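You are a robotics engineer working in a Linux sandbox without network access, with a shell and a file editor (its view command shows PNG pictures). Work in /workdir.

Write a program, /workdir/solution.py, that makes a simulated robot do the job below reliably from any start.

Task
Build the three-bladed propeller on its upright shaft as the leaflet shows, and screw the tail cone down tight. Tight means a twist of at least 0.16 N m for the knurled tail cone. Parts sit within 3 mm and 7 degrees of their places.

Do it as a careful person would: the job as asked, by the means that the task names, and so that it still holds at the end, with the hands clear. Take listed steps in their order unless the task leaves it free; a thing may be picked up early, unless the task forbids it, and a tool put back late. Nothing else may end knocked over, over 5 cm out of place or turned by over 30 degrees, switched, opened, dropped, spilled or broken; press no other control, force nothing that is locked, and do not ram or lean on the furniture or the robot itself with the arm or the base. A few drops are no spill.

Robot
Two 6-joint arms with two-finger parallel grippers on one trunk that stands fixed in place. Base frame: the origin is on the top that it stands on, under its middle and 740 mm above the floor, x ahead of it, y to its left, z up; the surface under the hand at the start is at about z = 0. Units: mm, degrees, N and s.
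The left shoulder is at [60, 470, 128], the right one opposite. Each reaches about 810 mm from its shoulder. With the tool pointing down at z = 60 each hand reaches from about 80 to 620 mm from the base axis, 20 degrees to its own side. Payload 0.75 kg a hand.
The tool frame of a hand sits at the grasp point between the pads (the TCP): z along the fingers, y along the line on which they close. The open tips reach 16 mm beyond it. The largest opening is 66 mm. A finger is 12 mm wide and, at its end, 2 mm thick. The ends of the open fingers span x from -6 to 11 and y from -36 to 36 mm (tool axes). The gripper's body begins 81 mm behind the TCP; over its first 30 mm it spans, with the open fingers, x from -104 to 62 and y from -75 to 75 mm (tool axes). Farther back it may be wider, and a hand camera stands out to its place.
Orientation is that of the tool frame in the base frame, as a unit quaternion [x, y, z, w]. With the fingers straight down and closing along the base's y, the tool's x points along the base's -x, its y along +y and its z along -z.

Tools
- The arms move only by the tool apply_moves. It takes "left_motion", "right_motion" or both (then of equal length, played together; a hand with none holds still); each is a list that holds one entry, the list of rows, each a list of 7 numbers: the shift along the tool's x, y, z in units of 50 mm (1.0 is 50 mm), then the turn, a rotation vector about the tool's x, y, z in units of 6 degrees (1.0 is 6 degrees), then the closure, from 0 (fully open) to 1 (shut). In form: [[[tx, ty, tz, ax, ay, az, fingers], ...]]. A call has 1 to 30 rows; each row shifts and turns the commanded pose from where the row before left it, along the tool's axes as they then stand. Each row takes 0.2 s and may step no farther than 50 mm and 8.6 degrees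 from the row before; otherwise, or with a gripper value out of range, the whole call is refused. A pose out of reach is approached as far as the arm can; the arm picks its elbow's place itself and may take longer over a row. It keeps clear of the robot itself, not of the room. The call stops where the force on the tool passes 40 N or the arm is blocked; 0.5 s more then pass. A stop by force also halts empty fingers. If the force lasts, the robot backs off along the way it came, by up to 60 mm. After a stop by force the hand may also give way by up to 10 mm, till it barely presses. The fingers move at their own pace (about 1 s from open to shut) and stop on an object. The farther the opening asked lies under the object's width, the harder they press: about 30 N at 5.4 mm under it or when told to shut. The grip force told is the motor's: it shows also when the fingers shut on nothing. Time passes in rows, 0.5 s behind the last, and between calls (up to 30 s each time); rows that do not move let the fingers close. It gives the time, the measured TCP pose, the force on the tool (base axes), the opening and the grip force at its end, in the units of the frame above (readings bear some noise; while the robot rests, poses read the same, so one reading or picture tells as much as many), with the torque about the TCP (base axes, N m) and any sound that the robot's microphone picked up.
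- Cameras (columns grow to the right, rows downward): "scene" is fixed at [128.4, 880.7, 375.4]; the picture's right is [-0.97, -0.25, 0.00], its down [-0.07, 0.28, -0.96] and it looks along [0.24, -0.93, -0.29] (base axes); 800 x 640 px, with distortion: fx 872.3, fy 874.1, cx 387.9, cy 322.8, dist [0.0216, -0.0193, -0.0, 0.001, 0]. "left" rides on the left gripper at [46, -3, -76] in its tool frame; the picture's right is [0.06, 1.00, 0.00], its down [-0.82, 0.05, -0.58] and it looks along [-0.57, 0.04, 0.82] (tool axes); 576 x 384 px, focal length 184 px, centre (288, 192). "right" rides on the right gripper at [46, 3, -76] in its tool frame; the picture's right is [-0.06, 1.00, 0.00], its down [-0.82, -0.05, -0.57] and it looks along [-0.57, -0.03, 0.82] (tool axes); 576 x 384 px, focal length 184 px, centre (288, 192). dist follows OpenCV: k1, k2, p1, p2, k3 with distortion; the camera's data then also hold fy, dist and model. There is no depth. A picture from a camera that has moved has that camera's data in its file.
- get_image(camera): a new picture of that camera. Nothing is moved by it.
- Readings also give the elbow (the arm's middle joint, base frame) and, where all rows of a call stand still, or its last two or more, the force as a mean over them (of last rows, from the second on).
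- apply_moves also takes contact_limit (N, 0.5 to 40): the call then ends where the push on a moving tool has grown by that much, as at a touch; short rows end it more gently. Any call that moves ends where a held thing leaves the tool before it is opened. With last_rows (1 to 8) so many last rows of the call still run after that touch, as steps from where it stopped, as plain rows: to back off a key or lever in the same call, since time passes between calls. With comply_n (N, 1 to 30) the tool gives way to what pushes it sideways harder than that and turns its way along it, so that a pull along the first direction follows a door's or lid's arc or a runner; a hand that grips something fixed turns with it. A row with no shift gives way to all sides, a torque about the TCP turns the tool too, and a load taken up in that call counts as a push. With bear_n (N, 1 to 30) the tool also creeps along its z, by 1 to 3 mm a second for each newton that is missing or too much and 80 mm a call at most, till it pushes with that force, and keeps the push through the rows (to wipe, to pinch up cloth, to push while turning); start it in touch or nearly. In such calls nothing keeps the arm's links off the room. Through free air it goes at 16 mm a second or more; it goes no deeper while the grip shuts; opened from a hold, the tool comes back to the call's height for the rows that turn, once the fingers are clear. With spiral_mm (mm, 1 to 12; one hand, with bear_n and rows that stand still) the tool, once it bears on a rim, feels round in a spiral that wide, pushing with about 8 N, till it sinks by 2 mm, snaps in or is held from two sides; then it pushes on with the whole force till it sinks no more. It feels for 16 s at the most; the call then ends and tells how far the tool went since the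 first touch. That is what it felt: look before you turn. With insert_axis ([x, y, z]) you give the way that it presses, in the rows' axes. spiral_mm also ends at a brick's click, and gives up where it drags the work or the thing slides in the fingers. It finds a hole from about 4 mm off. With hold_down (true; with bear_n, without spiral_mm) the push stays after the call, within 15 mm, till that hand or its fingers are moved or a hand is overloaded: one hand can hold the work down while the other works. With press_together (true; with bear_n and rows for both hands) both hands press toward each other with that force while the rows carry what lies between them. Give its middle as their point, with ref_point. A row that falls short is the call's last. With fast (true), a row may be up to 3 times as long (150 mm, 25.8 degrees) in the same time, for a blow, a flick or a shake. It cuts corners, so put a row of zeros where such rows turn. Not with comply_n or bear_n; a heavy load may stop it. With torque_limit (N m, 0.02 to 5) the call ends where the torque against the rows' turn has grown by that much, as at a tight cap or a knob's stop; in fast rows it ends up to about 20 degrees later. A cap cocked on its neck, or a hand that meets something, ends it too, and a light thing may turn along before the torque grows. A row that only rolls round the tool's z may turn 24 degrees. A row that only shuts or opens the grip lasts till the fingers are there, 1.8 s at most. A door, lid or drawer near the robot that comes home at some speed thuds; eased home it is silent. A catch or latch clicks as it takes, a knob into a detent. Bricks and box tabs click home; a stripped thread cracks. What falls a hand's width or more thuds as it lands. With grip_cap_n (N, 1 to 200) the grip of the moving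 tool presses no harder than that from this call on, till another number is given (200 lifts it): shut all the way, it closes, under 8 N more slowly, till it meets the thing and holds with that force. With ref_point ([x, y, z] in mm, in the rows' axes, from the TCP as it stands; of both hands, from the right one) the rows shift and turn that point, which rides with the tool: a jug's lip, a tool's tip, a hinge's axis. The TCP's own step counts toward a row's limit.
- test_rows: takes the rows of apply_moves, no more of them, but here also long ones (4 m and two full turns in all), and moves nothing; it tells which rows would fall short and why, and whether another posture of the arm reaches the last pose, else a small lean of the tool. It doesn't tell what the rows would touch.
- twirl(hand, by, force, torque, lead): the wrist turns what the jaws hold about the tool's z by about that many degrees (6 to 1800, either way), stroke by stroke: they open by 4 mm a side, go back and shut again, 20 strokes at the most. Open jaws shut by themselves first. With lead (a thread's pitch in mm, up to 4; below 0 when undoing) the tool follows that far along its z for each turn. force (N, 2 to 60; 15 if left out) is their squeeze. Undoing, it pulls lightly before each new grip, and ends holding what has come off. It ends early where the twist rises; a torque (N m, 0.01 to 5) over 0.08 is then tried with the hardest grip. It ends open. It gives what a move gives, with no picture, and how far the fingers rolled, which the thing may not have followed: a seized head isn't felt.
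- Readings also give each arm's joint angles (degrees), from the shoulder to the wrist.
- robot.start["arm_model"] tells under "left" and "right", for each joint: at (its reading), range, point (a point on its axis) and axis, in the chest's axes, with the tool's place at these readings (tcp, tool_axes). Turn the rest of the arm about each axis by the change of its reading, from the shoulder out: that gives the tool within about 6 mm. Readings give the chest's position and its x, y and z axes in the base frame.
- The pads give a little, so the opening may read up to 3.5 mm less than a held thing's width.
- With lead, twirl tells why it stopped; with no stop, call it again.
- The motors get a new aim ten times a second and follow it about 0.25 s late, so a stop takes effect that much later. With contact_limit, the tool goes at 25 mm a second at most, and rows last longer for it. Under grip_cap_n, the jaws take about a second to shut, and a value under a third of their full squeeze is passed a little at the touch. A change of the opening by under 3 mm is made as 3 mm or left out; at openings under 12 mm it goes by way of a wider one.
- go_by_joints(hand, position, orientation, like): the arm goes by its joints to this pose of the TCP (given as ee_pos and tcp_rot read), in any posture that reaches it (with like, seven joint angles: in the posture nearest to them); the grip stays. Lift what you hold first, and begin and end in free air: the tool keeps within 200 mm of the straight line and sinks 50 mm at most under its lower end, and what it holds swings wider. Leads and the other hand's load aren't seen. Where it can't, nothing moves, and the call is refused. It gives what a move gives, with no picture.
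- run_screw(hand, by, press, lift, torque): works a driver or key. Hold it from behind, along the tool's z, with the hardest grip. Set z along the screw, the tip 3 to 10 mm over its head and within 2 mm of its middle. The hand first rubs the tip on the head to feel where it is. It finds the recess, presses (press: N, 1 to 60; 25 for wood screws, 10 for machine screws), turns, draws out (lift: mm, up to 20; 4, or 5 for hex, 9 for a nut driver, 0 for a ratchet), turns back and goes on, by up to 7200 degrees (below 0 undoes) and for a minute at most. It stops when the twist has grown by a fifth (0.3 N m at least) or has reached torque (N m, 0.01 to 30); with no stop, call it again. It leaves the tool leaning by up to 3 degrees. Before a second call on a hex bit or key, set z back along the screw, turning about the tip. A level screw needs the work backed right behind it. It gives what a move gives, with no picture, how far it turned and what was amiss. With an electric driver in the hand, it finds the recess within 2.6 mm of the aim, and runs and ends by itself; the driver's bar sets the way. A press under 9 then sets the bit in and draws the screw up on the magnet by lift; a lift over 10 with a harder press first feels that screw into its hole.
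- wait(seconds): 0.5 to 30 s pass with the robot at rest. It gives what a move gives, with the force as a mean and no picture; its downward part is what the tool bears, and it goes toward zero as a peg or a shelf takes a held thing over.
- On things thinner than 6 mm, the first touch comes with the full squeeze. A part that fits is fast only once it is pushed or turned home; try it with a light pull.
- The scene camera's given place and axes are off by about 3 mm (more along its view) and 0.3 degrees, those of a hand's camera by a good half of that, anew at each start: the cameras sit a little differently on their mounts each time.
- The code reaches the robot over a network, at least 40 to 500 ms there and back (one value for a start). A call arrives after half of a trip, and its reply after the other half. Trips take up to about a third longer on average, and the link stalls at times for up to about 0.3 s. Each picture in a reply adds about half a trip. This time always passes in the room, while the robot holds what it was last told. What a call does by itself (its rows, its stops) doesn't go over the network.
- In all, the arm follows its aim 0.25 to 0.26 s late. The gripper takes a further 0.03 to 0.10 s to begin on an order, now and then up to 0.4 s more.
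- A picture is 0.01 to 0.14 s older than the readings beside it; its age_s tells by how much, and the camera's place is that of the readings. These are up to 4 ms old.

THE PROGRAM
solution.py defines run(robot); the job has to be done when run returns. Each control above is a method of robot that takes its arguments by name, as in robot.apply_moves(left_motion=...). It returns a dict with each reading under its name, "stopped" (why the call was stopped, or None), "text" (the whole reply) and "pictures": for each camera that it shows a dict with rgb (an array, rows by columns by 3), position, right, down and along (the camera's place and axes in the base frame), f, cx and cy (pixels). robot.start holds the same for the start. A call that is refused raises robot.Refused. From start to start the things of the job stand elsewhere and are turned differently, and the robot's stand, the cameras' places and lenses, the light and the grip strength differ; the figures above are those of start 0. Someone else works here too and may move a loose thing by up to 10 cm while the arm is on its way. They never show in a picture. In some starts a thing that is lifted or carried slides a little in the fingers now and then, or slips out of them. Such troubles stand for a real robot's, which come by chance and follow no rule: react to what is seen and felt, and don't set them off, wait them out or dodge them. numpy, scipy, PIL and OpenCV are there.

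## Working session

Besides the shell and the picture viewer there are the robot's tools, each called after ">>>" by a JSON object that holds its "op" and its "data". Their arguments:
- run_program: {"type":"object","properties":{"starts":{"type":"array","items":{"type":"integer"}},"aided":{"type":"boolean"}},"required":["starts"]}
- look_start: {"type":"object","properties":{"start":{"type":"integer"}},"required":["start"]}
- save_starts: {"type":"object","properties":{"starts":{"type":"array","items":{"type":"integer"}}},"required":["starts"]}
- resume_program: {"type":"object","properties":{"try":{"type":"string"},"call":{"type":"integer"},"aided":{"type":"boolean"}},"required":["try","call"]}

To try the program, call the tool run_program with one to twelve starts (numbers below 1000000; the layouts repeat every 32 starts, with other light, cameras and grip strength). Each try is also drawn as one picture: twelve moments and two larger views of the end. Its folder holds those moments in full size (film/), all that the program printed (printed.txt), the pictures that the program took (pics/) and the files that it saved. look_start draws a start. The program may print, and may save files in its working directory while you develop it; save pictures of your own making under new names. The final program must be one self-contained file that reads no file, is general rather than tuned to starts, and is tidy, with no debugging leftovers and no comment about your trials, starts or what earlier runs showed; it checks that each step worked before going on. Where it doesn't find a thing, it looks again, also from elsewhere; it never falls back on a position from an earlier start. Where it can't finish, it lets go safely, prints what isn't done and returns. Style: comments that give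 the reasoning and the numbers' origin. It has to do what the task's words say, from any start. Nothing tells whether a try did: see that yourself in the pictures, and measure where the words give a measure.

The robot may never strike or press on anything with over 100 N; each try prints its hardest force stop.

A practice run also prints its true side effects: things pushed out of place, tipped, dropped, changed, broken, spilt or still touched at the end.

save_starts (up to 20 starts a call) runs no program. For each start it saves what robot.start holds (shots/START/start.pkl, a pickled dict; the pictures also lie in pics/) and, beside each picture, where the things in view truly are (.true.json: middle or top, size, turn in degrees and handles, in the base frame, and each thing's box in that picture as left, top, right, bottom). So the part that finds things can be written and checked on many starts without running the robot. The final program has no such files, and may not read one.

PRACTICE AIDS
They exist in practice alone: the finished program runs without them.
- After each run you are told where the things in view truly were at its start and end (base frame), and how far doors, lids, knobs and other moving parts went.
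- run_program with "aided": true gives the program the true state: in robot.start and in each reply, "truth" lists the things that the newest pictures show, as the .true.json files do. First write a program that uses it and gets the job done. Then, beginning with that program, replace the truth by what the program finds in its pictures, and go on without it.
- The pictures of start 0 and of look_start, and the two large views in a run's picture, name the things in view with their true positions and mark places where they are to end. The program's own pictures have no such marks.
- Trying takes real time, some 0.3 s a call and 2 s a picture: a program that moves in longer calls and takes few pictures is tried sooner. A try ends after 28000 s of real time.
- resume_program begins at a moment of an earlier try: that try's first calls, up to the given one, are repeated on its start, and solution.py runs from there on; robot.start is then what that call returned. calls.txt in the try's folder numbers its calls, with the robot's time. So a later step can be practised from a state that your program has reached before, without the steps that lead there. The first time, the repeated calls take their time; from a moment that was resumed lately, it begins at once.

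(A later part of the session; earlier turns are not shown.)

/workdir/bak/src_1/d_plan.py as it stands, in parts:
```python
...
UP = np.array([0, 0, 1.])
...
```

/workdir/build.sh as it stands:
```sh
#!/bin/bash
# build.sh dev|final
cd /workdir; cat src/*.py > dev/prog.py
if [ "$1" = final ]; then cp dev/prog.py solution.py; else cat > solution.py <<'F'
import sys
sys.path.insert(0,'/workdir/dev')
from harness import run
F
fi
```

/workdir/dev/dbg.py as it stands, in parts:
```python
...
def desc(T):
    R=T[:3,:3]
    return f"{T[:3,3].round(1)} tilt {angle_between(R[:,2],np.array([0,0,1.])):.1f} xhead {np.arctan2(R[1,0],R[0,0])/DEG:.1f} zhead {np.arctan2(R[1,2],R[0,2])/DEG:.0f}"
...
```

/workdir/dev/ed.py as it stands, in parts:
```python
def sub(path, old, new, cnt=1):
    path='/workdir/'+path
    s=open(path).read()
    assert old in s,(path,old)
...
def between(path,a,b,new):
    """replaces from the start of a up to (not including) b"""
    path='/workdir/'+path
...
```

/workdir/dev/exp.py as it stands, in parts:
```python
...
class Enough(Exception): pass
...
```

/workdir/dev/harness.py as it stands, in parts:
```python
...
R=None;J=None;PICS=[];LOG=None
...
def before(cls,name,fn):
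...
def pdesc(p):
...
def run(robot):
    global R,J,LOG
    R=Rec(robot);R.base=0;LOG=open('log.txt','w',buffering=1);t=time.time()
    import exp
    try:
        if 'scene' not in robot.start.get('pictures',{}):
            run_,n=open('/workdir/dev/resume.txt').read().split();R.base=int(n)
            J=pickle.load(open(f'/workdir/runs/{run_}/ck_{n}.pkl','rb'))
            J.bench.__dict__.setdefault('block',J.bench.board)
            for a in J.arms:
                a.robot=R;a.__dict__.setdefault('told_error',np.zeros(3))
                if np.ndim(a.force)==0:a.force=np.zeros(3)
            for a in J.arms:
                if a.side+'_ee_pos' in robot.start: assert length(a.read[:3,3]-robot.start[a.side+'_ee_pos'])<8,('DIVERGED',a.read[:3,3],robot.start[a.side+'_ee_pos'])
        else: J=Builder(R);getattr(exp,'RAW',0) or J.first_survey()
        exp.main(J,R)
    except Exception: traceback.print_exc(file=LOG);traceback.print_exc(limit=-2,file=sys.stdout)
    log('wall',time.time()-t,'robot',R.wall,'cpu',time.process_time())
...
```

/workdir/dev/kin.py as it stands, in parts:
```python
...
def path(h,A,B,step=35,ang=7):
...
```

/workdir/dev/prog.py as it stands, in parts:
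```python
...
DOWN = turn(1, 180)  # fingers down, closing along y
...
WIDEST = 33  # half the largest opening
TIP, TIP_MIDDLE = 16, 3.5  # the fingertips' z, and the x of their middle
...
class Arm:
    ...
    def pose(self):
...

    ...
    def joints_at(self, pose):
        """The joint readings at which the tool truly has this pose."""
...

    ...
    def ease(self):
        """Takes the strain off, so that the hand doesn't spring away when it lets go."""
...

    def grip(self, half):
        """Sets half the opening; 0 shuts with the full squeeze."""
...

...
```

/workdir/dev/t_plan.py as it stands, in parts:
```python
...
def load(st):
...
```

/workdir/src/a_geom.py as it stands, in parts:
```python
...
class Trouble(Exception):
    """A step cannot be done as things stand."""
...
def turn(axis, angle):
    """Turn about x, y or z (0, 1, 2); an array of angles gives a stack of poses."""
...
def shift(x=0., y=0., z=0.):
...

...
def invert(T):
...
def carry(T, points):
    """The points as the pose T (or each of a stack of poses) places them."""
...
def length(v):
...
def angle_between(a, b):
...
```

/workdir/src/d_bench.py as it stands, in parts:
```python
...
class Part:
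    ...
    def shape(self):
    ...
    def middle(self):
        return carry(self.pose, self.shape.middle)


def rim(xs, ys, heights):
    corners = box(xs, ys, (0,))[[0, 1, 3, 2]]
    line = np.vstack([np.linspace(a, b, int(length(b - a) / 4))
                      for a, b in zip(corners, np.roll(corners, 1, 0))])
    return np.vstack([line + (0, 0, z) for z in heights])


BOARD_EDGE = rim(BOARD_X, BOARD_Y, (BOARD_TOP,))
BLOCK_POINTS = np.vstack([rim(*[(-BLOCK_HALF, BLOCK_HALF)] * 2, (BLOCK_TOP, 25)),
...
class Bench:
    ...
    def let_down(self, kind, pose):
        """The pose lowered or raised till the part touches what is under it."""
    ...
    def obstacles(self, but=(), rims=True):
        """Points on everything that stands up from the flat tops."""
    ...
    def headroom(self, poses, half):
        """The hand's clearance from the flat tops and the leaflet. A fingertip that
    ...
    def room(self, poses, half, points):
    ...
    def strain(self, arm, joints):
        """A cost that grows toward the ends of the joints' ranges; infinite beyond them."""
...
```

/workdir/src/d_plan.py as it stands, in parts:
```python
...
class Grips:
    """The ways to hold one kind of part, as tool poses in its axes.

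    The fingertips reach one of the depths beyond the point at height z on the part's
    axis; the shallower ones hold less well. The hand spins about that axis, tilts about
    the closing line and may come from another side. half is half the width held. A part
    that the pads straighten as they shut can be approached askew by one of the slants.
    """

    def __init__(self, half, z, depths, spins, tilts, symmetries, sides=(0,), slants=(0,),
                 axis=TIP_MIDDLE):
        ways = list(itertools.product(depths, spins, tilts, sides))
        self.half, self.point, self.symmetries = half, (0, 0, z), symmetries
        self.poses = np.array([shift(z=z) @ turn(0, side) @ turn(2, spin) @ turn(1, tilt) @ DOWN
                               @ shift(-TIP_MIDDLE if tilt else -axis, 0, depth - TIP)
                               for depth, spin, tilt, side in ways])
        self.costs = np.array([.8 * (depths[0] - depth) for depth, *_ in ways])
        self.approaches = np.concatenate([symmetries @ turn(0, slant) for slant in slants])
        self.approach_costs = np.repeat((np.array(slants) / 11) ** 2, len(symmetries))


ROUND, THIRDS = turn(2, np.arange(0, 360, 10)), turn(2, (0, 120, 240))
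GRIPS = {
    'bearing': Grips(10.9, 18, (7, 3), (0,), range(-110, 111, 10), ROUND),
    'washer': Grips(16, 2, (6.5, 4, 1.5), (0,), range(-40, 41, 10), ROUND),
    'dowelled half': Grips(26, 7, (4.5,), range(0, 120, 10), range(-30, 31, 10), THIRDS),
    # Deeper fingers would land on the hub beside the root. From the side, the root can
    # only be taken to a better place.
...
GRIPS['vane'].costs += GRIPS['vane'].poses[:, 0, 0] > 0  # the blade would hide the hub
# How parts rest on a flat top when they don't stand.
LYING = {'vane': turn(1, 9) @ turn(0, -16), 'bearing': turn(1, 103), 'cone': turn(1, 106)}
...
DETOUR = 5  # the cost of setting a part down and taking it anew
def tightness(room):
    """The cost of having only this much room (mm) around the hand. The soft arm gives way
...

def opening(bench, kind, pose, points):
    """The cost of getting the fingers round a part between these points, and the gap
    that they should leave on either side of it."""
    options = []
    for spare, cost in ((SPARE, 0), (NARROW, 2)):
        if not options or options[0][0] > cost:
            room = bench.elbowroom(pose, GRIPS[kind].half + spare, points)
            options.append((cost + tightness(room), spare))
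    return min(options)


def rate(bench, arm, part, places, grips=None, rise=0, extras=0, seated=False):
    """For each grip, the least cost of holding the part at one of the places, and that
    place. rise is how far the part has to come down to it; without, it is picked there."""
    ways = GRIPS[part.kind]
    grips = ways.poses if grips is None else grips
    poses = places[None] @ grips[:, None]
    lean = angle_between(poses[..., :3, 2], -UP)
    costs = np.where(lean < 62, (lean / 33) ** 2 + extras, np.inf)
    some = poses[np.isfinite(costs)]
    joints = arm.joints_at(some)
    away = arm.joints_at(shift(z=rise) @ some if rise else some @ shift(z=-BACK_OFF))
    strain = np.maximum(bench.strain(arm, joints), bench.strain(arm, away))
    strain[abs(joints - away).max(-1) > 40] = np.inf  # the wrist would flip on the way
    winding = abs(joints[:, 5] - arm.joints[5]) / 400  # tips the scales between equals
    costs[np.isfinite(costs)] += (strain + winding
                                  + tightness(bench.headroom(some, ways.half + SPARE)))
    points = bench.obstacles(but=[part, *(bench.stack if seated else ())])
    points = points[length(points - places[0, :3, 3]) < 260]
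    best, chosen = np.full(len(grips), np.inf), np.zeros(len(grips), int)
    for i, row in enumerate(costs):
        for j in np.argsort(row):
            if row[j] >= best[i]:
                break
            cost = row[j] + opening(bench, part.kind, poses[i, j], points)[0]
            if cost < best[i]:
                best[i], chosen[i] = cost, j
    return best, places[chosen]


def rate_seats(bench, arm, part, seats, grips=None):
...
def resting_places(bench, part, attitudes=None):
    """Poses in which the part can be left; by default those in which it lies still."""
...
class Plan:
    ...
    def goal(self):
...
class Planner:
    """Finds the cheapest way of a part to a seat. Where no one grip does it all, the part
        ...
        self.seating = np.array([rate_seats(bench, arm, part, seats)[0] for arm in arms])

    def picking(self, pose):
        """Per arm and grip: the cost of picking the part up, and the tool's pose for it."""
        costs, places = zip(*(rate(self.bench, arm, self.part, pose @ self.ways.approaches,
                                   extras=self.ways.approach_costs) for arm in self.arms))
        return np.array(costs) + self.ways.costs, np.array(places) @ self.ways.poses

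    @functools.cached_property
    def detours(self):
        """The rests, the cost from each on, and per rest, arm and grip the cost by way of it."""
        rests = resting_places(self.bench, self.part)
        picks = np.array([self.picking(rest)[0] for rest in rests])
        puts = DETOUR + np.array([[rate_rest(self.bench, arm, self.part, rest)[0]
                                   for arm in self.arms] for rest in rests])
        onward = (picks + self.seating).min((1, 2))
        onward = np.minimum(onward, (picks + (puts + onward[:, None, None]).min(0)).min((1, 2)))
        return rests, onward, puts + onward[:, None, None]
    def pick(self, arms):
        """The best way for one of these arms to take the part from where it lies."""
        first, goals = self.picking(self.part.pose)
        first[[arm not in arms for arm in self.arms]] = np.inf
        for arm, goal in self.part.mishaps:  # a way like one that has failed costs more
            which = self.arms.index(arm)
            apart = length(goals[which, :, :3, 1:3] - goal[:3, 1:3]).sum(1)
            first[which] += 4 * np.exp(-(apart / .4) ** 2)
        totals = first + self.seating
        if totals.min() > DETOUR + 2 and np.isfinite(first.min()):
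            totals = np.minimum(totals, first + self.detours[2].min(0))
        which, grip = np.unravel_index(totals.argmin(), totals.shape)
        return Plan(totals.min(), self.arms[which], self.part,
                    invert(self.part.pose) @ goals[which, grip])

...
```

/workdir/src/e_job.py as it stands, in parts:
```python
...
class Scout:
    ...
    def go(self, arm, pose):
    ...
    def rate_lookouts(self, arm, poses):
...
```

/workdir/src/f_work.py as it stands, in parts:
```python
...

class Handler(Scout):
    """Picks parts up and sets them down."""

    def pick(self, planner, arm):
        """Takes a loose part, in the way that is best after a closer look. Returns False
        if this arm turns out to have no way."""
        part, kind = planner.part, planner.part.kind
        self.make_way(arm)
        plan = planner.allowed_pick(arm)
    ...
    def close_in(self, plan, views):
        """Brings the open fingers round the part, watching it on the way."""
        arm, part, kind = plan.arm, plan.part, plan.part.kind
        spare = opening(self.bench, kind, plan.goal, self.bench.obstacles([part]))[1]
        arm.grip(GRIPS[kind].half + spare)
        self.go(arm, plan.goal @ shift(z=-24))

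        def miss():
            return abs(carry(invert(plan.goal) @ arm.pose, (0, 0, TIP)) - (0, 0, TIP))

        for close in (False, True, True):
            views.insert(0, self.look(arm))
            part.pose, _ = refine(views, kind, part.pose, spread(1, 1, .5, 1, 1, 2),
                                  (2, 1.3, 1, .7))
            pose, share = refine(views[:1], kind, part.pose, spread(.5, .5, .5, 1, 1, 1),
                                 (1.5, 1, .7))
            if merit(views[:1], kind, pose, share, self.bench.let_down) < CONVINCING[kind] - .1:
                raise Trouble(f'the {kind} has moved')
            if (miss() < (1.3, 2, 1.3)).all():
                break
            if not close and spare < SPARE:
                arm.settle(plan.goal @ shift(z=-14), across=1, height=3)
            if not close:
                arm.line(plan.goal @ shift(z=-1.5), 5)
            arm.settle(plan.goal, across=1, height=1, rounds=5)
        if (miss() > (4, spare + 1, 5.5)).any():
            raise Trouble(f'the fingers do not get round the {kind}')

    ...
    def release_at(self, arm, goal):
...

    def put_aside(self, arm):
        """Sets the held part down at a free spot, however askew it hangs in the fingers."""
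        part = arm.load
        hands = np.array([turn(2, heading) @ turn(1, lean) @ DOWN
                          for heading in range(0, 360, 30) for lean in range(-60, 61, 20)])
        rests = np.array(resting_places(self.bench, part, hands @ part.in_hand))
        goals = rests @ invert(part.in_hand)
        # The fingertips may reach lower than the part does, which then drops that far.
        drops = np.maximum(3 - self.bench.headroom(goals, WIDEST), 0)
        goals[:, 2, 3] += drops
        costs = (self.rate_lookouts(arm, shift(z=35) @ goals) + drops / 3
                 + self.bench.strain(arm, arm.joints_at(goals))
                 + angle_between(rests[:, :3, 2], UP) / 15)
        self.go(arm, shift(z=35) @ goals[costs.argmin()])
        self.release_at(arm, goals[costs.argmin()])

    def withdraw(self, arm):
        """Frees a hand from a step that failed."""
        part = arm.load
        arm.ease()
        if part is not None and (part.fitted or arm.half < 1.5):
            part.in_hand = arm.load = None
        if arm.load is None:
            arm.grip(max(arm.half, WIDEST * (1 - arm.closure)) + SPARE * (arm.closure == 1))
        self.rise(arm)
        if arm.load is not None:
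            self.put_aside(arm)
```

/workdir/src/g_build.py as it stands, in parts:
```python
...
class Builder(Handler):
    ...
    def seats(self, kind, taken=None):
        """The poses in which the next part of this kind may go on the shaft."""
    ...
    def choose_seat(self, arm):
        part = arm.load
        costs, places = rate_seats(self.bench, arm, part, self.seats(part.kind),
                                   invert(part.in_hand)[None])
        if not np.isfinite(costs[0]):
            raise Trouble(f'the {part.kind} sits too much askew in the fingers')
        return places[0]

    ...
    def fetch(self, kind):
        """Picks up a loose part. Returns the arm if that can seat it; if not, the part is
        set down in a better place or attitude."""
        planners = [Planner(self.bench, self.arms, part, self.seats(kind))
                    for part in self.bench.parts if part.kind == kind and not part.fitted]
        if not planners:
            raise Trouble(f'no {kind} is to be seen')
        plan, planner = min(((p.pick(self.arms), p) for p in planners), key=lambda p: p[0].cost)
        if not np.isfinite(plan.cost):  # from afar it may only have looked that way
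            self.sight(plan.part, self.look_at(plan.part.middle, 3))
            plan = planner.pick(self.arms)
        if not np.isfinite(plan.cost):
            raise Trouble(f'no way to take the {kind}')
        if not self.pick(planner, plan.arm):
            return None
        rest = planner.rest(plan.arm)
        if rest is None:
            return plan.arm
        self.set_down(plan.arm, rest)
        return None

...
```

```bash
cd /workdir && mkdir -p bak/c11b && cp src/*.py bak/c11b/ && grep -n "GRIPS" src/*.py dev/harness.py dev/exp.py; grep -hE "sight (bearing|dowelled half|toothed half)" runs/0[2-4]*/log.txt | awk '{for(i=1;i<=NF;i++) if($i=="tilt" && $(i+1)>130) print}' | wc -l; grep -lE "sight (bearing|dowelled half|toothed half).*tilt 1[3-8][0-9]" runs/0[2-4]*/log.txt
```

```text
src/d_plan.py:25:GRIPS = {
src/d_plan.py:38:GRIPS['vane'].costs += GRIPS['vane'].poses[:, 0, 0] > 0  # the blade would hide the hub
src/d_plan.py:58:            room = bench.elbowroom(pose, GRIPS[kind].half + spare, points)
src/d_plan.py:66:    ways = GRIPS[part.kind]
src/d_plan.py:93:    ways = GRIPS[part.kind]
src/d_plan.py:107:    symmetries = GRIPS[part.kind].symmetries
src/d_plan.py:172:        self.ways = GRIPS[part.kind]
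src/e_job.py:272:        if arm.half < GRIPS[part.kind].half - 3:
src/e_job.py:278:            view, part.kind, part.anchor, GRIPS[part.kind].point, arm.pose[2, :3], pressed,
src/f_work.py:33:        arm.grip(GRIPS[kind].half + spare)
src/f_work.py:60:        ways, held = GRIPS[part.kind], invert(arm.pose) @ part.pose
src/f_work.py:76:        arm.grip(GRIPS[part.kind].half + spare)
src/g_build.py:269:        kind, ways = part.kind, GRIPS[part.kind]
17
runs/042_start5/log.txt
runs/042_start6/log.txt
runs/042_start8/log.txt
```

```bash
cd /workdir && python3 - <<'E'
import sys; sys.path.insert(0,'dev')
from ed import *
sub('src/d_bench.py','''        return carry(self.pose, self.shape.middle)

''','''        return carry(self.pose, self.shape.middle)

    @property
    def upturned(self):
        return self.kind in UPTURNED and self.pose[2, 2] < -.75

    @property
    def ways(self):
        return (UPTURNED if self.upturned else GRIPS)[self.kind]

''')
sub('src/d_plan.py','''    that the pads straighten as they shut can be approached askew by one of the slants.
    """

    def __init__(self, half, z, depths, spins, tilts, symmetries, sides=(0,), slants=(0,),
                 axis=TIP_MIDDLE):
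''','''    that the pads straighten as they shut can be approached askew by one of the slants.
    Each degree beyond the first of the tilts costs tilt_cost.
    """

    def __init__(self, half, z, depths, spins, tilts, symmetries, sides=(0,), slants=(0,),
                 axis=TIP_MIDDLE, tilt_cost=0):
''')
sub('src/d_plan.py','''        self.costs = np.array([.8 * (depths[0] - depth) for depth, *_ in ways])
''','''        self.costs = np.array([.8 * (depths[0] - depth) + tilt_cost * abs(tilt - tilts[0])
                               for depth, _, tilt, _ in ways])
''')
sub('src/d_plan.py','''# How parts rest on a flat top''','''# A part that has fallen upside down is taken with the hand leaning as far as its housing
# lets it, some 42 degrees, and then left with the hand leaning far the other way.
FROM_BELOW = range(-130, -181, -5)
UPTURNED = {
    'bearing': Grips(16, 2.5, (6,), (0,), FROM_BELOW, ROUND, tilt_cost=.1),
    'dowelled half': Grips(26, 7, (4.5,), range(0, 120, 15), FROM_BELOW, THIRDS, tilt_cost=.4),
    'toothed half': Grips(26, 10, (5,), range(0, 120, 15), FROM_BELOW, THIRDS, tilt_cost=.4),
}
# How parts rest on a flat top''')
sub('src/d_plan.py','def opening(bench, kind, pose, points):','def opening(bench, part, pose, points):')
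sub('src/d_plan.py','GRIPS[kind].half + spare, points','part.ways.half + spare, points')
sub('src/d_plan.py','opening(bench, part.kind, poses','opening(bench, part, poses')
sub('src/d_plan.py','''    ways = GRIPS[part.kind]
    grips = ways.poses if grips is None else grips
    poses''','''    ways = part.ways
    grips = ways.poses if grips is None else grips
    poses''')
sub('src/d_plan.py','''    ways = GRIPS[part.kind]
    places''','''    ways = part.ways
    places''')
sub('src/d_plan.py','GRIPS[part.kind].symmetries','part.ways.symmetries')
between('src/d_plan.py',"        self.ways = GRIPS[part.kind]\n","    @functools.cached_property\n    def detours",'''
    def picking(self, pose):
        """Per arm and grip: the cost of picking the part up, and the tool's pose for it."""
        ways = self.part.ways
        costs, places = zip(*(rate(self.bench, arm, self.part, pose @ ways.approaches,
                                   extras=ways.approach_costs) for arm in self.arms))
        return np.array(costs) + ways.costs, np.array(places) @ ways.poses

    @functools.cached_property
    def seating(self):
        return np.array([rate_seats(self.bench, arm, self.part, self.seats)[0]
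                         for arm in self.arms])

''')
sub('src/d_plan.py','''        totals = first + self.seating
        if totals.min() > DETOUR + 2 and np.isfinite(first.min()):
''','''        totals = first if self.part.upturned else first + self.seating
        if totals.min() > DETOUR + 2 and np.isfinite(first.min()) and not self.part.upturned:
''')
sub('src/e_job.py','GRIPS[part.kind].half - 3','part.ways.half - 3')
sub('src/e_job.py','''            view, part.kind, part.anchor, GRIPS[part.kind].point, arm.pose[2, :3], pressed,
            blockers)''','''            view, part.kind, part.anchor, part.ways.point, arm.pose[2, :3], pressed, blockers)''')
sub('src/f_work.py','opening(self.bench, kind, plan.goal','opening(self.bench, part, plan.goal')
sub('src/f_work.py','GRIPS[kind].half + spare','part.ways.half + spare')
sub('src/f_work.py','ways, held = GRIPS[part.kind],','ways, held = part.ways,')
sub('src/f_work.py','''        part = arm.load
        arm.ease()
        part.pose = arm.pose @ part.in_hand
        part.in_hand = arm.load = None
        arm.grip(GRIPS[part.kind].half + spare)
''','''        part, half = arm.load, arm.load.ways.half
        arm.ease()
        part.pose = arm.pose @ part.in_hand
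        part.in_hand = arm.load = None
        arm.grip(half + spare)
''')
between('src/f_work.py',"    def put_aside(self, arm):","    def withdraw(self, arm):",'''    def put_aside(self, arm):
        """Sets the held part down at a free spot, as nearly upright as the wrist gets it."""
        part = arm.load
        hands = np.array([turn(2, heading) @ turn(1, lean) @ DOWN
                          for heading in range(0, 360, 30) for lean in range(-60, 86, 5)])
        rests = np.array(resting_places(self.bench, part, hands @ part.in_hand))
        goals = rests @ invert(part.in_hand)
        # The hand may reach lower than the part does, which then drops that far.
        drops = np.maximum(3 - self.bench.headroom(goals, WIDEST), 0)
        goals[:, 2, 3] += drops
        tilts = angle_between(rests[:, :3, 2], UP)
        costs = (self.rate_lookouts(arm, shift(z=35) @ goals) + drops / 4 + tilts / 6
                 + self.bench.strain(arm, arm.joints_at(goals))
                 + tightness(self.bench.room(goals, WIDEST, self.bench.obstacles()) + 5))
        if part.kind in FALLS_UPRIGHT:  # on its rim it would roll away
            costs += 30 * ((FALLS_UPRIGHT[part.kind] < tilts) & (tilts < 150))
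        self.go(arm, shift(z=35) @ goals[costs.argmin()])
        self.release_at(arm, goals[costs.argmin()])

''')
sub('src/f_work.py','''class Handler(Scout):''','''# By their centres of mass the halves fall back from tilts of 85 and 66 degrees; a margin is kept.
FALLS_UPRIGHT = {'dowelled half': 72, 'toothed half': 59}


class Handler(Scout):''')
sub('src/g_build.py','kind, ways = part.kind, GRIPS[part.kind]','kind, ways = part.kind, part.ways')
sub('src/g_build.py','''        rest = planner.rest(plan.arm)
''','''        if plan.part.upturned:
            self.put_aside(plan.arm)
            raise Trouble(f'the {kind} lay upside down')
        rest = planner.rest(plan.arm)
''')
E
sed -n 178,215p src/d_plan.py; cat dev/ed.py; ./build.sh dev; cat > dev/t_flip.py <<'E'
import sys,pickle,time
from harness import *
import harness
for run,ck,kind in (('042_start5',82,'bearing'),('042_start6',267,'dowelled half'),('042_start8',319,'dowelled half')):
    j=pickle.load(open(f'/workdir/runs/{run}/ck_{ck}.pkl','rb'))
    part=[p for p in j.bench.parts if p.kind==kind][0]
    for k in (kind,'toothed half'):
        if k!=kind:
            part.kind=k;part.pose=j.bench.let_down(k,part.pose)
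        t=time.time();pl=Planner(j.bench,j.arms,part,j.seats(k)).pick(j.arms);print(run,pdesc(pl),'%.1fs'%(time.time()-t))
        arm=pl.arm;arm.load=part;part.in_hand=invert(pl.grip);t=time.time()
        j.go=lambda *a:None
        def rel(arm,goal):
            P=goal@part.in_hand;print('   put',desc(P),'lean %.0f'%angle_between(goal[:3,2],-UP),'drop %.0f'%(P[2,3]-j.bench.let_down(k,P)[2,3]),arm.joints_at(goal).round(),'%.1fs'%(time.time()-t))
        j.release_at=rel
        Handler.put_aside.__closure__[0].cell_contents(j,arm)
        arm.load=part.in_hand=None
E
cd dev && python3 t_flip.py
```

```text
    is handed to the other arm, turned or stood up by way of one or two rests."""

    def __init__(self, bench, arms, part, seats):
        self.bench, self.arms, self.part, self.seats = bench, arms, part, seats

    def picking(self, pose):
        """Per arm and grip: the cost of picking the part up, and the tool's pose for it."""
        ways = self.part.ways
        costs, places = zip(*(rate(self.bench, arm, self.part, pose @ ways.approaches,
                                   extras=ways.approach_costs) for arm in self.arms))
        return np.array(costs) + ways.costs, np.array(places) @ ways.poses

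    def seating(self):
        return np.array([rate_seats(self.bench, arm, self.part, self.seats)[0]
                         for arm in self.arms])

    def detours(self):
        """The rests, the cost from each on, and per rest, arm and grip the cost by way of it."""
        rests = resting_places(self.bench, self.part)
        picks = np.array([self.picking(rest)[0] for rest in rests])
        puts = DETOUR + np.array([[rate_rest(self.bench, arm, self.part, rest)[0]
                                   for arm in self.arms] for rest in rests])
        onward = (picks + self.seating).min((1, 2))
        onward = np.minimum(onward, (picks + (puts + onward[:, None, None]).min(0)).min((1, 2)))
        return rests, onward, puts + onward[:, None, None]

    def pick(self, arms):
        """The best way for one of these arms to take the part from where it lies."""
        first, goals = self.picking(self.part.pose)
        first[[arm not in arms for arm in self.arms]] = np.inf
        for arm, goal in self.part.mishaps:  # a way like one that has failed costs more
            which = self.arms.index(arm)
            apart = length(goals[which, :, :3, 1:3] - goal[:3, 1:3]).sum(1)
            first[which] += 4 * np.exp(-(apart / .4) ** 2)
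        totals = first if self.part.upturned else first + self.seating
        if totals.min() > DETOUR + 2 and np.isfinite(first.min()) and not self.part.upturned:
def sub(path, old, new, cnt=1):
    path='/workdir/'+path
    s=open(path).read()
    assert old in s,(path,old)
    open(path,'w').write(s.replace(old,new,cnt))
def between(path,a,b,new):
    """replaces from the start of a up to (not including) b"""
    path='/workdir/'+path
    s=open(path).read();i=s.index(a);k=s.index(b,i+len(a)) if b else len(s)
    open(path,'w').write(s[:i]+new+s[k:])
042_start5 bearing left cost 2.7 at [349.  11.  65.] lean 48 grip 130 0.1s
   put [303.5 110.   27.4] tilt 75.0 xhead -107.1 zhead 180 lean 55 drop -0 [-43.  52.  62. -33. 110. 142.] 1.0s
042_start5 toothed half left cost 4.8 at [349.  11.  60.] lean 54 grip 130 0.2s
   put [137.5  24.3  26.4] tilt 150.0 xhead -77.2 zhead -60 lean 20 drop -0 [-79.  44.  64.  -3.  92. -15.] 1.0s
042_start6 dowelled half left cost 2.9 at [374. 113.  61.] lean 51 grip 130 0.1s
   put [140.3 -30.   25.7] tilt 70.0 xhead -84.8 zhead 180 lean 60 drop 3 [-66.  56.  56. -49.  98. 122.] 0.9s
042_start6 toothed half left cost 5.0 at [374. 113.  59.] lean 51 grip 130 0.2s
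   put [137.5  44.3  26.8] tilt 150.0 xhead 16.9 zhead -60 lean 20 drop -0 [-80.  38.  74.  -2.  86. -17.] 0.9s
042_start8 dowelled half left cost 6.6 at [362. 141.  34.] lean 43 grip 140 0.1s
   put [130.  -34.5  24.9] tilt 150.0 xhead -123.7 zhead -90 lean 10 drop -0 [-83.  46.  58.   0.  85.   2.] 1.0s
042_start8 toothed half left cost 7.0 at [362. 141.  33.] lean 43 grip 140 0.1s
   put [275.7 102.5  38.4] tilt 150.0 xhead -79.1 zhead -30 lean 10 drop -0 [-57.  27.  90.  -6.  70. -30.] 1.0s
```

```bash
cd /workdir/dev && cat >> t_flip.py <<'E'
        if 'half' in k:
            part.in_hand=invert(pl.grip);arm.load=part
            ways=[(h,l) for h in range(0,360,30) for l in range(50,91,5)]
            hands=np.array([turn(2,h)@turn(1,l)@DOWN for h,l in ways])
            rests=np.array(resting_places(j.bench,part,hands@part.in_hand));goals=rests@invert(part.in_hand)
            drops=np.maximum(3-j.bench.headroom(goals,WIDEST),0);goals[:,2,3]+=drops
            c1=j.rate_lookouts(arm,shift(z=35)@goals);c2=j.bench.strain(arm,arm.joints_at(goals));c3=tightness(j.bench.room(goals,WIDEST,j.bench.obstacles())+5)
            L=np.array([l for h,l in ways]*(len(goals)//len(ways)))
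            for l in range(60,91,10):
                c=np.where(L==l,c1+c2+c3+drops/4,np.inf);i=c.argmin()
                print('      ',l,'tilt %.0f'%angle_between(rests[i,:3,2],UP),np.round([c1[i],c2[i],c3[i],drops[i]],1),goals[i,:3,3].round(),arm.joints_at(goals[i]).round())
            arm.load=part.in_hand=None
E
python3 t_flip.py; python3 - <<'E'
from rec import *
L=load('042_start5');m=L[0][2]['arm_model']['left']
print([ (j.get('range')) for j in (m['joints'] if 'joints' in m else m)])
E
```

```text
042_start5 bearing left cost 2.7 at [349.  11.  65.] lean 48 grip 130 0.1s
   put [303.5 110.   27.4] tilt 75.0 xhead -107.1 zhead 180 lean 55 drop -0 [-43.  52.  62. -33. 110. 142.] 1.0s
042_start5 toothed half left cost 4.8 at [349.  11.  60.] lean 54 grip 130 0.2s
   put [137.5  24.3  26.4] tilt 150.0 xhead -77.2 zhead -60 lean 20 drop -0 [-79.  44.  64.  -3.  92. -15.] 1.0s
       60 tilt 170 [ 0.7  0.7  0.  34.5] [280. 104.  62.] [-83.  36.  91.  56.  88.  51.]
       70 tilt 160 [ 1.3  1.4  0.  57.9] [278. 110.  86.] [-87.  23. 116.  82.  73.  46.]
       80 tilt 150 [ 1.6  1.6  0.  79.1] [279. 110. 108.] [-88.  25. 116.  89.  81.  42.]
       90 tilt 140 [ 1.8  1.8  0.  97.6] [279. 110. 126.] [-89.  28. 116.  95.  89.  39.]
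042_start6 dowelled half left cost 2.9 at [374. 113.  61.] lean 51 grip 130 0.1s
   put [140.3 -30.   25.7] tilt 70.0 xhead -84.8 zhead 180 lean 60 drop 3 [-66.  56.  56. -49.  98. 122.] 1.0s
       60 tilt 170 [ 1.5  1.6  0.  43.3] [189.  36.  62.] [-97.  20. 119.  90.  52.  49.]
       70 tilt 160 [ 1.8  2.   0.  68.8] [188.  37.  86.] [-99.  21. 121.  98.  60.  42.]
       80 tilt 150 [ 2.1  2.2  0.  92. ] [188.  37. 108.] [-101.   22.  122.  105.   69.   36.]
       90 tilt 140 [  2.4   2.5   0.  110. ] [188.  97. 126.] [-104.   19.  135.  110.   82.   25.]
042_start6 toothed half left cost 5.0 at [374. 113.  59.] lean 51 grip 130 0.1s
   put [137.5  44.3  26.8] tilt 150.0 xhead 16.9 zhead -60 lean 20 drop -0 [-80.  38.  74.  -2.  86. -17.] 1.0s
       60 tilt 170 [ 1.5  1.7  0.  46.5] [190.  36.  62.] [-97.  20. 119.  90.  52.  49.]
       70 tilt 160 [ 1.8  2.   0.  69.9] [190.  36.  86.] [-99.  21. 121.  98.  60.  42.]
       80 tilt 150 [ 2.1  2.2  0.  91.1] [190.  36. 108.] [-101.   22.  121.  105.   69.   36.]
       90 tilt 140 [  1.8   1.9   1.1 121.6] [206. 100. 138.] [-42.  19. 130. -96.  83. -31.]
042_start8 dowelled half left cost 6.6 at [362. 141.  34.] lean 43 grip 140 0.1s
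   put [130.  -34.5  24.9] tilt 150.0 xhead -123.7 zhead -90 lean 10 drop -0 [-83.  46.  58.   0.  85.   2.] 1.0s
       60 tilt 160 [ 0.5  0.5  0.  29.9] [269.  93.  62.] [-84.  35.  91.  51.  87.  43.]
       70 tilt 150 [ 1.1  1.2  0.  54.3] [266. 100.  86.] [-88.  23. 116.  77.  72.  39.]
       80 tilt 140 [ 1.4  1.4  0.  76.7] [265. 100. 108.] [-90.  25. 117.  83.  80.  35.]
       90 tilt 130 [ 7.5  1.6  0.  95.2] [265. 100. 126.] [-90.  27. 117.  88.  88.  32.]
042_start8 toothed half left cost 7.0 at [362. 141.  33.] lean 43 grip 140 0.1s
   put [275.7 102.5  38.4] tilt 150.0 xhead -79.1 zhead -30 lean 10 drop -0 [-57.  27.  90.  -6.  70. -30.] 1.1s
       60 tilt 160 [ 0.5  0.5  0.  32.4] [270.  94.  62.] [-83.  35.  92.  52.  87.  43.]
       70 tilt 150 [ 1.2  1.2  0.  56.1] [268. 100.  86.] [-88.  23. 116.  77.  72.  39.]
       80 tilt 140 [ 1.4  1.4  0.  77.6] [269. 100. 108.] [-89.  25. 117.  83.  80.  35.]
       90 tilt 130 [ 4.3  1.6  0.  96.2] [269. 100. 126.] [-90.  27. 117.  89.  88.  32.]Traceback (most recent call last):
  File "<stdin>", line 3, in <module>
AttributeError: 'str' object has no attribute 'get'
```

```bash
cd /workdir && sed -i 's/for lean in range(-60, 86, 5)/for lean in range(-85, 61, 5)/' src/f_work.py && ./build.sh dev && cd dev && sed -i 's/range(50,91,5)/range(-90,-50,5)/; s/for l in range(60,91,10)/for l in range(-60,-91,-10)/' t_flip.py && python3 t_flip.py
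```

```text
042_start5 bearing left cost 2.7 at [349.  11.  65.] lean 48 grip 130 0.1s
   put [303.5 110.   27.4] tilt 75.0 xhead -107.1 zhead 180 lean 55 drop -0 [-43.  52.  62. -33. 110. 142.] 0.9s
042_start5 toothed half left cost 4.8 at [349.  11.  60.] lean 54 grip 130 0.2s
   put [281.8 110.   36.1] tilt 55.0 xhead -155.0 zhead 0 lean 75 drop 4 [ -88.   32.  116.   88.   76. -144.] 1.0s
       -60 tilt 70 [0.5 0.5 0.  0. ] [297. 114.  48.] [-37.  38.  89. -49.  89. 136.]
       -70 tilt 60 [1.4 1.5 0.  0. ] [281. 110.  46.] [ -87.   30.  116.   85.   72. -141.]
       -80 tilt 50 [ 1.3  1.4  0.  24.1] [295. 119.  67.] [-31.  33. 114. -81.  82. 148.]
       -90 tilt 40 [ 1.5  1.6  0.  40.7] [296. 120.  80.] [-30.  36. 113. -87.  91. 151.]
042_start6 dowelled half left cost 2.9 at [374. 113.  61.] lean 51 grip 130 0.1s
   put [140.3 -30.   25.7] tilt 70.0 xhead -84.8 zhead 180 lean 60 drop 3 [-66.  56.  56. -49.  98. 122.] 1.0s
       -60 tilt 70 [0.5 0.5 0.1 2.9] [142. -30.  37.] [-66.  56.  56. -49.  98. 122.]
       -70 tilt 60 [2.  2.3 0.  9.7] [147.  51.  41.] [ -59.   24.  130. -102.   59.  153.]
       -80 tilt 50 [ 2.3  3.2  0.  28.2] [147.  52.  55.] [ -57.   28.  130. -107.   70.  159.]
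       -90 tilt 40 [ 2.   2.9  1.1 57.6] [207. 102.  80.] [-42.  30. 130. -96.  85. 160.]
042_start6 toothed half left cost 5.0 at [374. 113.  59.] lean 51 grip 130 0.1s
   put [134.1 -22.9  36.1] tilt 55.0 xhead -21.3 zhead -120 lean 75 drop 16 [ -66.   31.  117. -109.   59.  150.] 0.9s
       -60 tilt 70 [0.5 0.5 1.4 0. ] [138. -30.  35.] [-66.  55.  57. -49.  98. 122.]
       -70 tilt 60 [2.  2.3 0.  7.4] [145.  48.  41.] [ -59.   24.  129. -103.   59.  153.]
       -80 tilt 50 [ 2.3  3.2  0.  25. ] [145.  49.  55.] [ -58.   28.  130. -107.   70.  159.]
       -90 tilt 40 [ 2.   2.9  1.1 53.7] [206. 100.  80.] [-42.  30. 130. -97.  85. 160.]
042_start8 dowelled half left cost 6.6 at [362. 141.  34.] lean 43 grip 140 0.1s
   put [139.  -34.8  43. ] tilt 70.0 xhead 89.4 zhead -150 lean 70 drop 20 [-60.  41.  90. -76.  75. 125.] 0.9s
       -60 tilt 80 [0.7 0.3 0.  0. ] [292. 100.  47.] [-43.  50.  66. -40. 109. 135.]
       -70 tilt 70 [ 1.1  1.2  0.9 20.3] [142. -33.  53.] [-60.  41.  90. -76.  75. 125.]
       -80 tilt 60 [ 6.8  2.3  2.9 56.9] [ 197. -108.   86.] [ -61.   40.   92. -105.   58.  128.]
       -90 tilt 50 [inf inf inf 43.] [175. -60.  68.] [-100.   58.   66.   83.   96. -128.]
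042_start8 toothed half left cost 7.0 at [362. 141.  33.] lean 43 grip 140 0.1s
   put [275.7 102.5  38.4] tilt 150.0 xhead -79.1 zhead -30 lean 10 drop -0 [-57.  27.  90.  -6.  70. -30.] 1.0s
       -60 tilt 80 [0.6 0.3 0.  0. ] [288. 100.  47.] [-43.  49.  67. -40. 108. 135.]
       -70 tilt 70 [ 1.2  1.2  0.8 18.4] [138. -35.  53.] [-60.  41.  90. -76.  75. 125.]
       -80 tilt 60 [ 3.8  2.3  2.1 53.7] [ 195. -111.   86.] [ -61.   40.   91. -105.   58.  128.]
       -90 tilt 50 [ inf  inf  inf 38.7] [179. -60.  68.] [ -99.   58.   66.   84.   96. -129.]
```

```bash
cd /workdir && python3 - <<'E'
import sys; sys.path.insert(0,'dev')
from ed import *
sub('src/f_work.py','''        if part.kind in FALLS_UPRIGHT:  # on its rim it would roll away
            costs += 30 * ((FALLS_UPRIGHT[part.kind] < tilts) & (tilts < 150))
''','''        if part.kind in FALLS_UPRIGHT:  # better upside down than on its rim, to roll away
            costs += 20 * (tilts > FALLS_UPRIGHT[part.kind]) * (1 + (tilts < 150))
''')
sub('dev/harness.py',"""            run_,n=open('/workdir/dev/resume.txt').read().split();R.base=int(n)
            J=pickle.load(open(f'/workdir/runs/{run_}/ck_{n}.pkl','rb'))
""","""            C=[(int(l.split()[1]),pickle.load(open('/workdir/runs/%s/ck_%s.pkl'%tuple(l.split()),'rb'))) for l in open('/workdir/dev/resume.txt') if l.strip()]
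            R.base,J=min(C,key=lambda c:min([length(a.read[:3,3]-robot.start[a.side+'_ee_pos']) for a in c[1].arms if a.side+'_ee_pos' in robot.start] or [0]) if 0 else sum(length(a.read[:3,3]-robot.start[a.side+'_ee_pos']) for a in c[1].arms if a.side+'_ee_pos' in robot.start))
""")
E
cat >> dev/exp.py <<'E'

def until(j,k):
    if os.path.exists('/workdir/dev/until'):
        import harness
        if harness.R.base and k in open('/workdir/dev/until').read().strip().split(','): raise Enough()
before(Builder,'advance',until)
E
python3 - <<'E'
import sys; sys.path.insert(0,'/workdir/dev')
from rec import *
for run,ns in (('042_start5',(82,90)),('042_start6',(267,276)),('042_start8',(319,327))):
    L=load(run)
    for n in ns: print(run,n,L[n][0],[k for k in L[n][2] if 'pos' in k], L[n][2].get('pictures',{}).keys())
E
./build.sh dev
```

```text
042_start5 82 get_image [] dict_keys(['right'])
042_start5 90 get_image [] dict_keys(['right'])
042_start6 267 get_image [] dict_keys(['right'])
042_start6 276 get_image [] dict_keys(['left'])
042_start8 319 get_image [] dict_keys(['left'])
042_start8 327 get_image [] dict_keys(['left'])
```

```bash
cd /workdir && ls && cat build.sh && cat dev/resume.txt; ls dev | head -80
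```

```text
bak
build.sh
dev
lay.py
pics
runs
shots
solution.py
src
start0
#!/bin/bash
# build.sh dev|final
cd /workdir; cat src/*.py > dev/prog.py
if [ "$1" = final ]; then cp dev/prog.py solution.py; else cat > solution.py <<'F'
import sys
sys.path.insert(0,'/workdir/dev')
from harness import run
F
fi
036_start109 181
A.pkl
L0.pkl
S_bearing.pkl
S_cone.pkl
S_dowelled.pkl
S_toothed.pkl
S_vane.pkl
S_washer.pkl
T_bearing1.pkl
T_cone1.pkl
T_dowelled1.pkl
T_toothed1.pkl
T_vane-1.pkl
T_vane1.pkl
T_washer1.pkl
__pycache__
aims.py
calls.py
collect.py
dbg.py
drops.py
drops2.py
ed.py
exp.py
exp_bak.py
exp_build.py
exp_plain.py
harness.py
jt.py
jumps.py
kin.py
margins.py
o1.txt
o2.txt
parts.py
prog.py
prog034.py
ratios.py
rec.py
resume.txt
sheet.py
shp.py
sum.sh
t1.py
t10.py
t11.py
t12.py
t13.py
t14.py
t15.py
t16.py
t2.py
t20.py
t21.py
t22.py
t23.py
t24.py
t25.py
t3.py
t4.py
t5.py
t6.py
t7.py
t8.py
t9.py
t_bias.py
t_block.py
t_close.py
t_elbow.py
t_entry.py
t_flip.py
t_fric.py
t_fric2.py
t_gather.py
t_gather2.py
t_gauge.py
t_gauge0.py
t_hub.py
t_lift.py
t_lower.py
```

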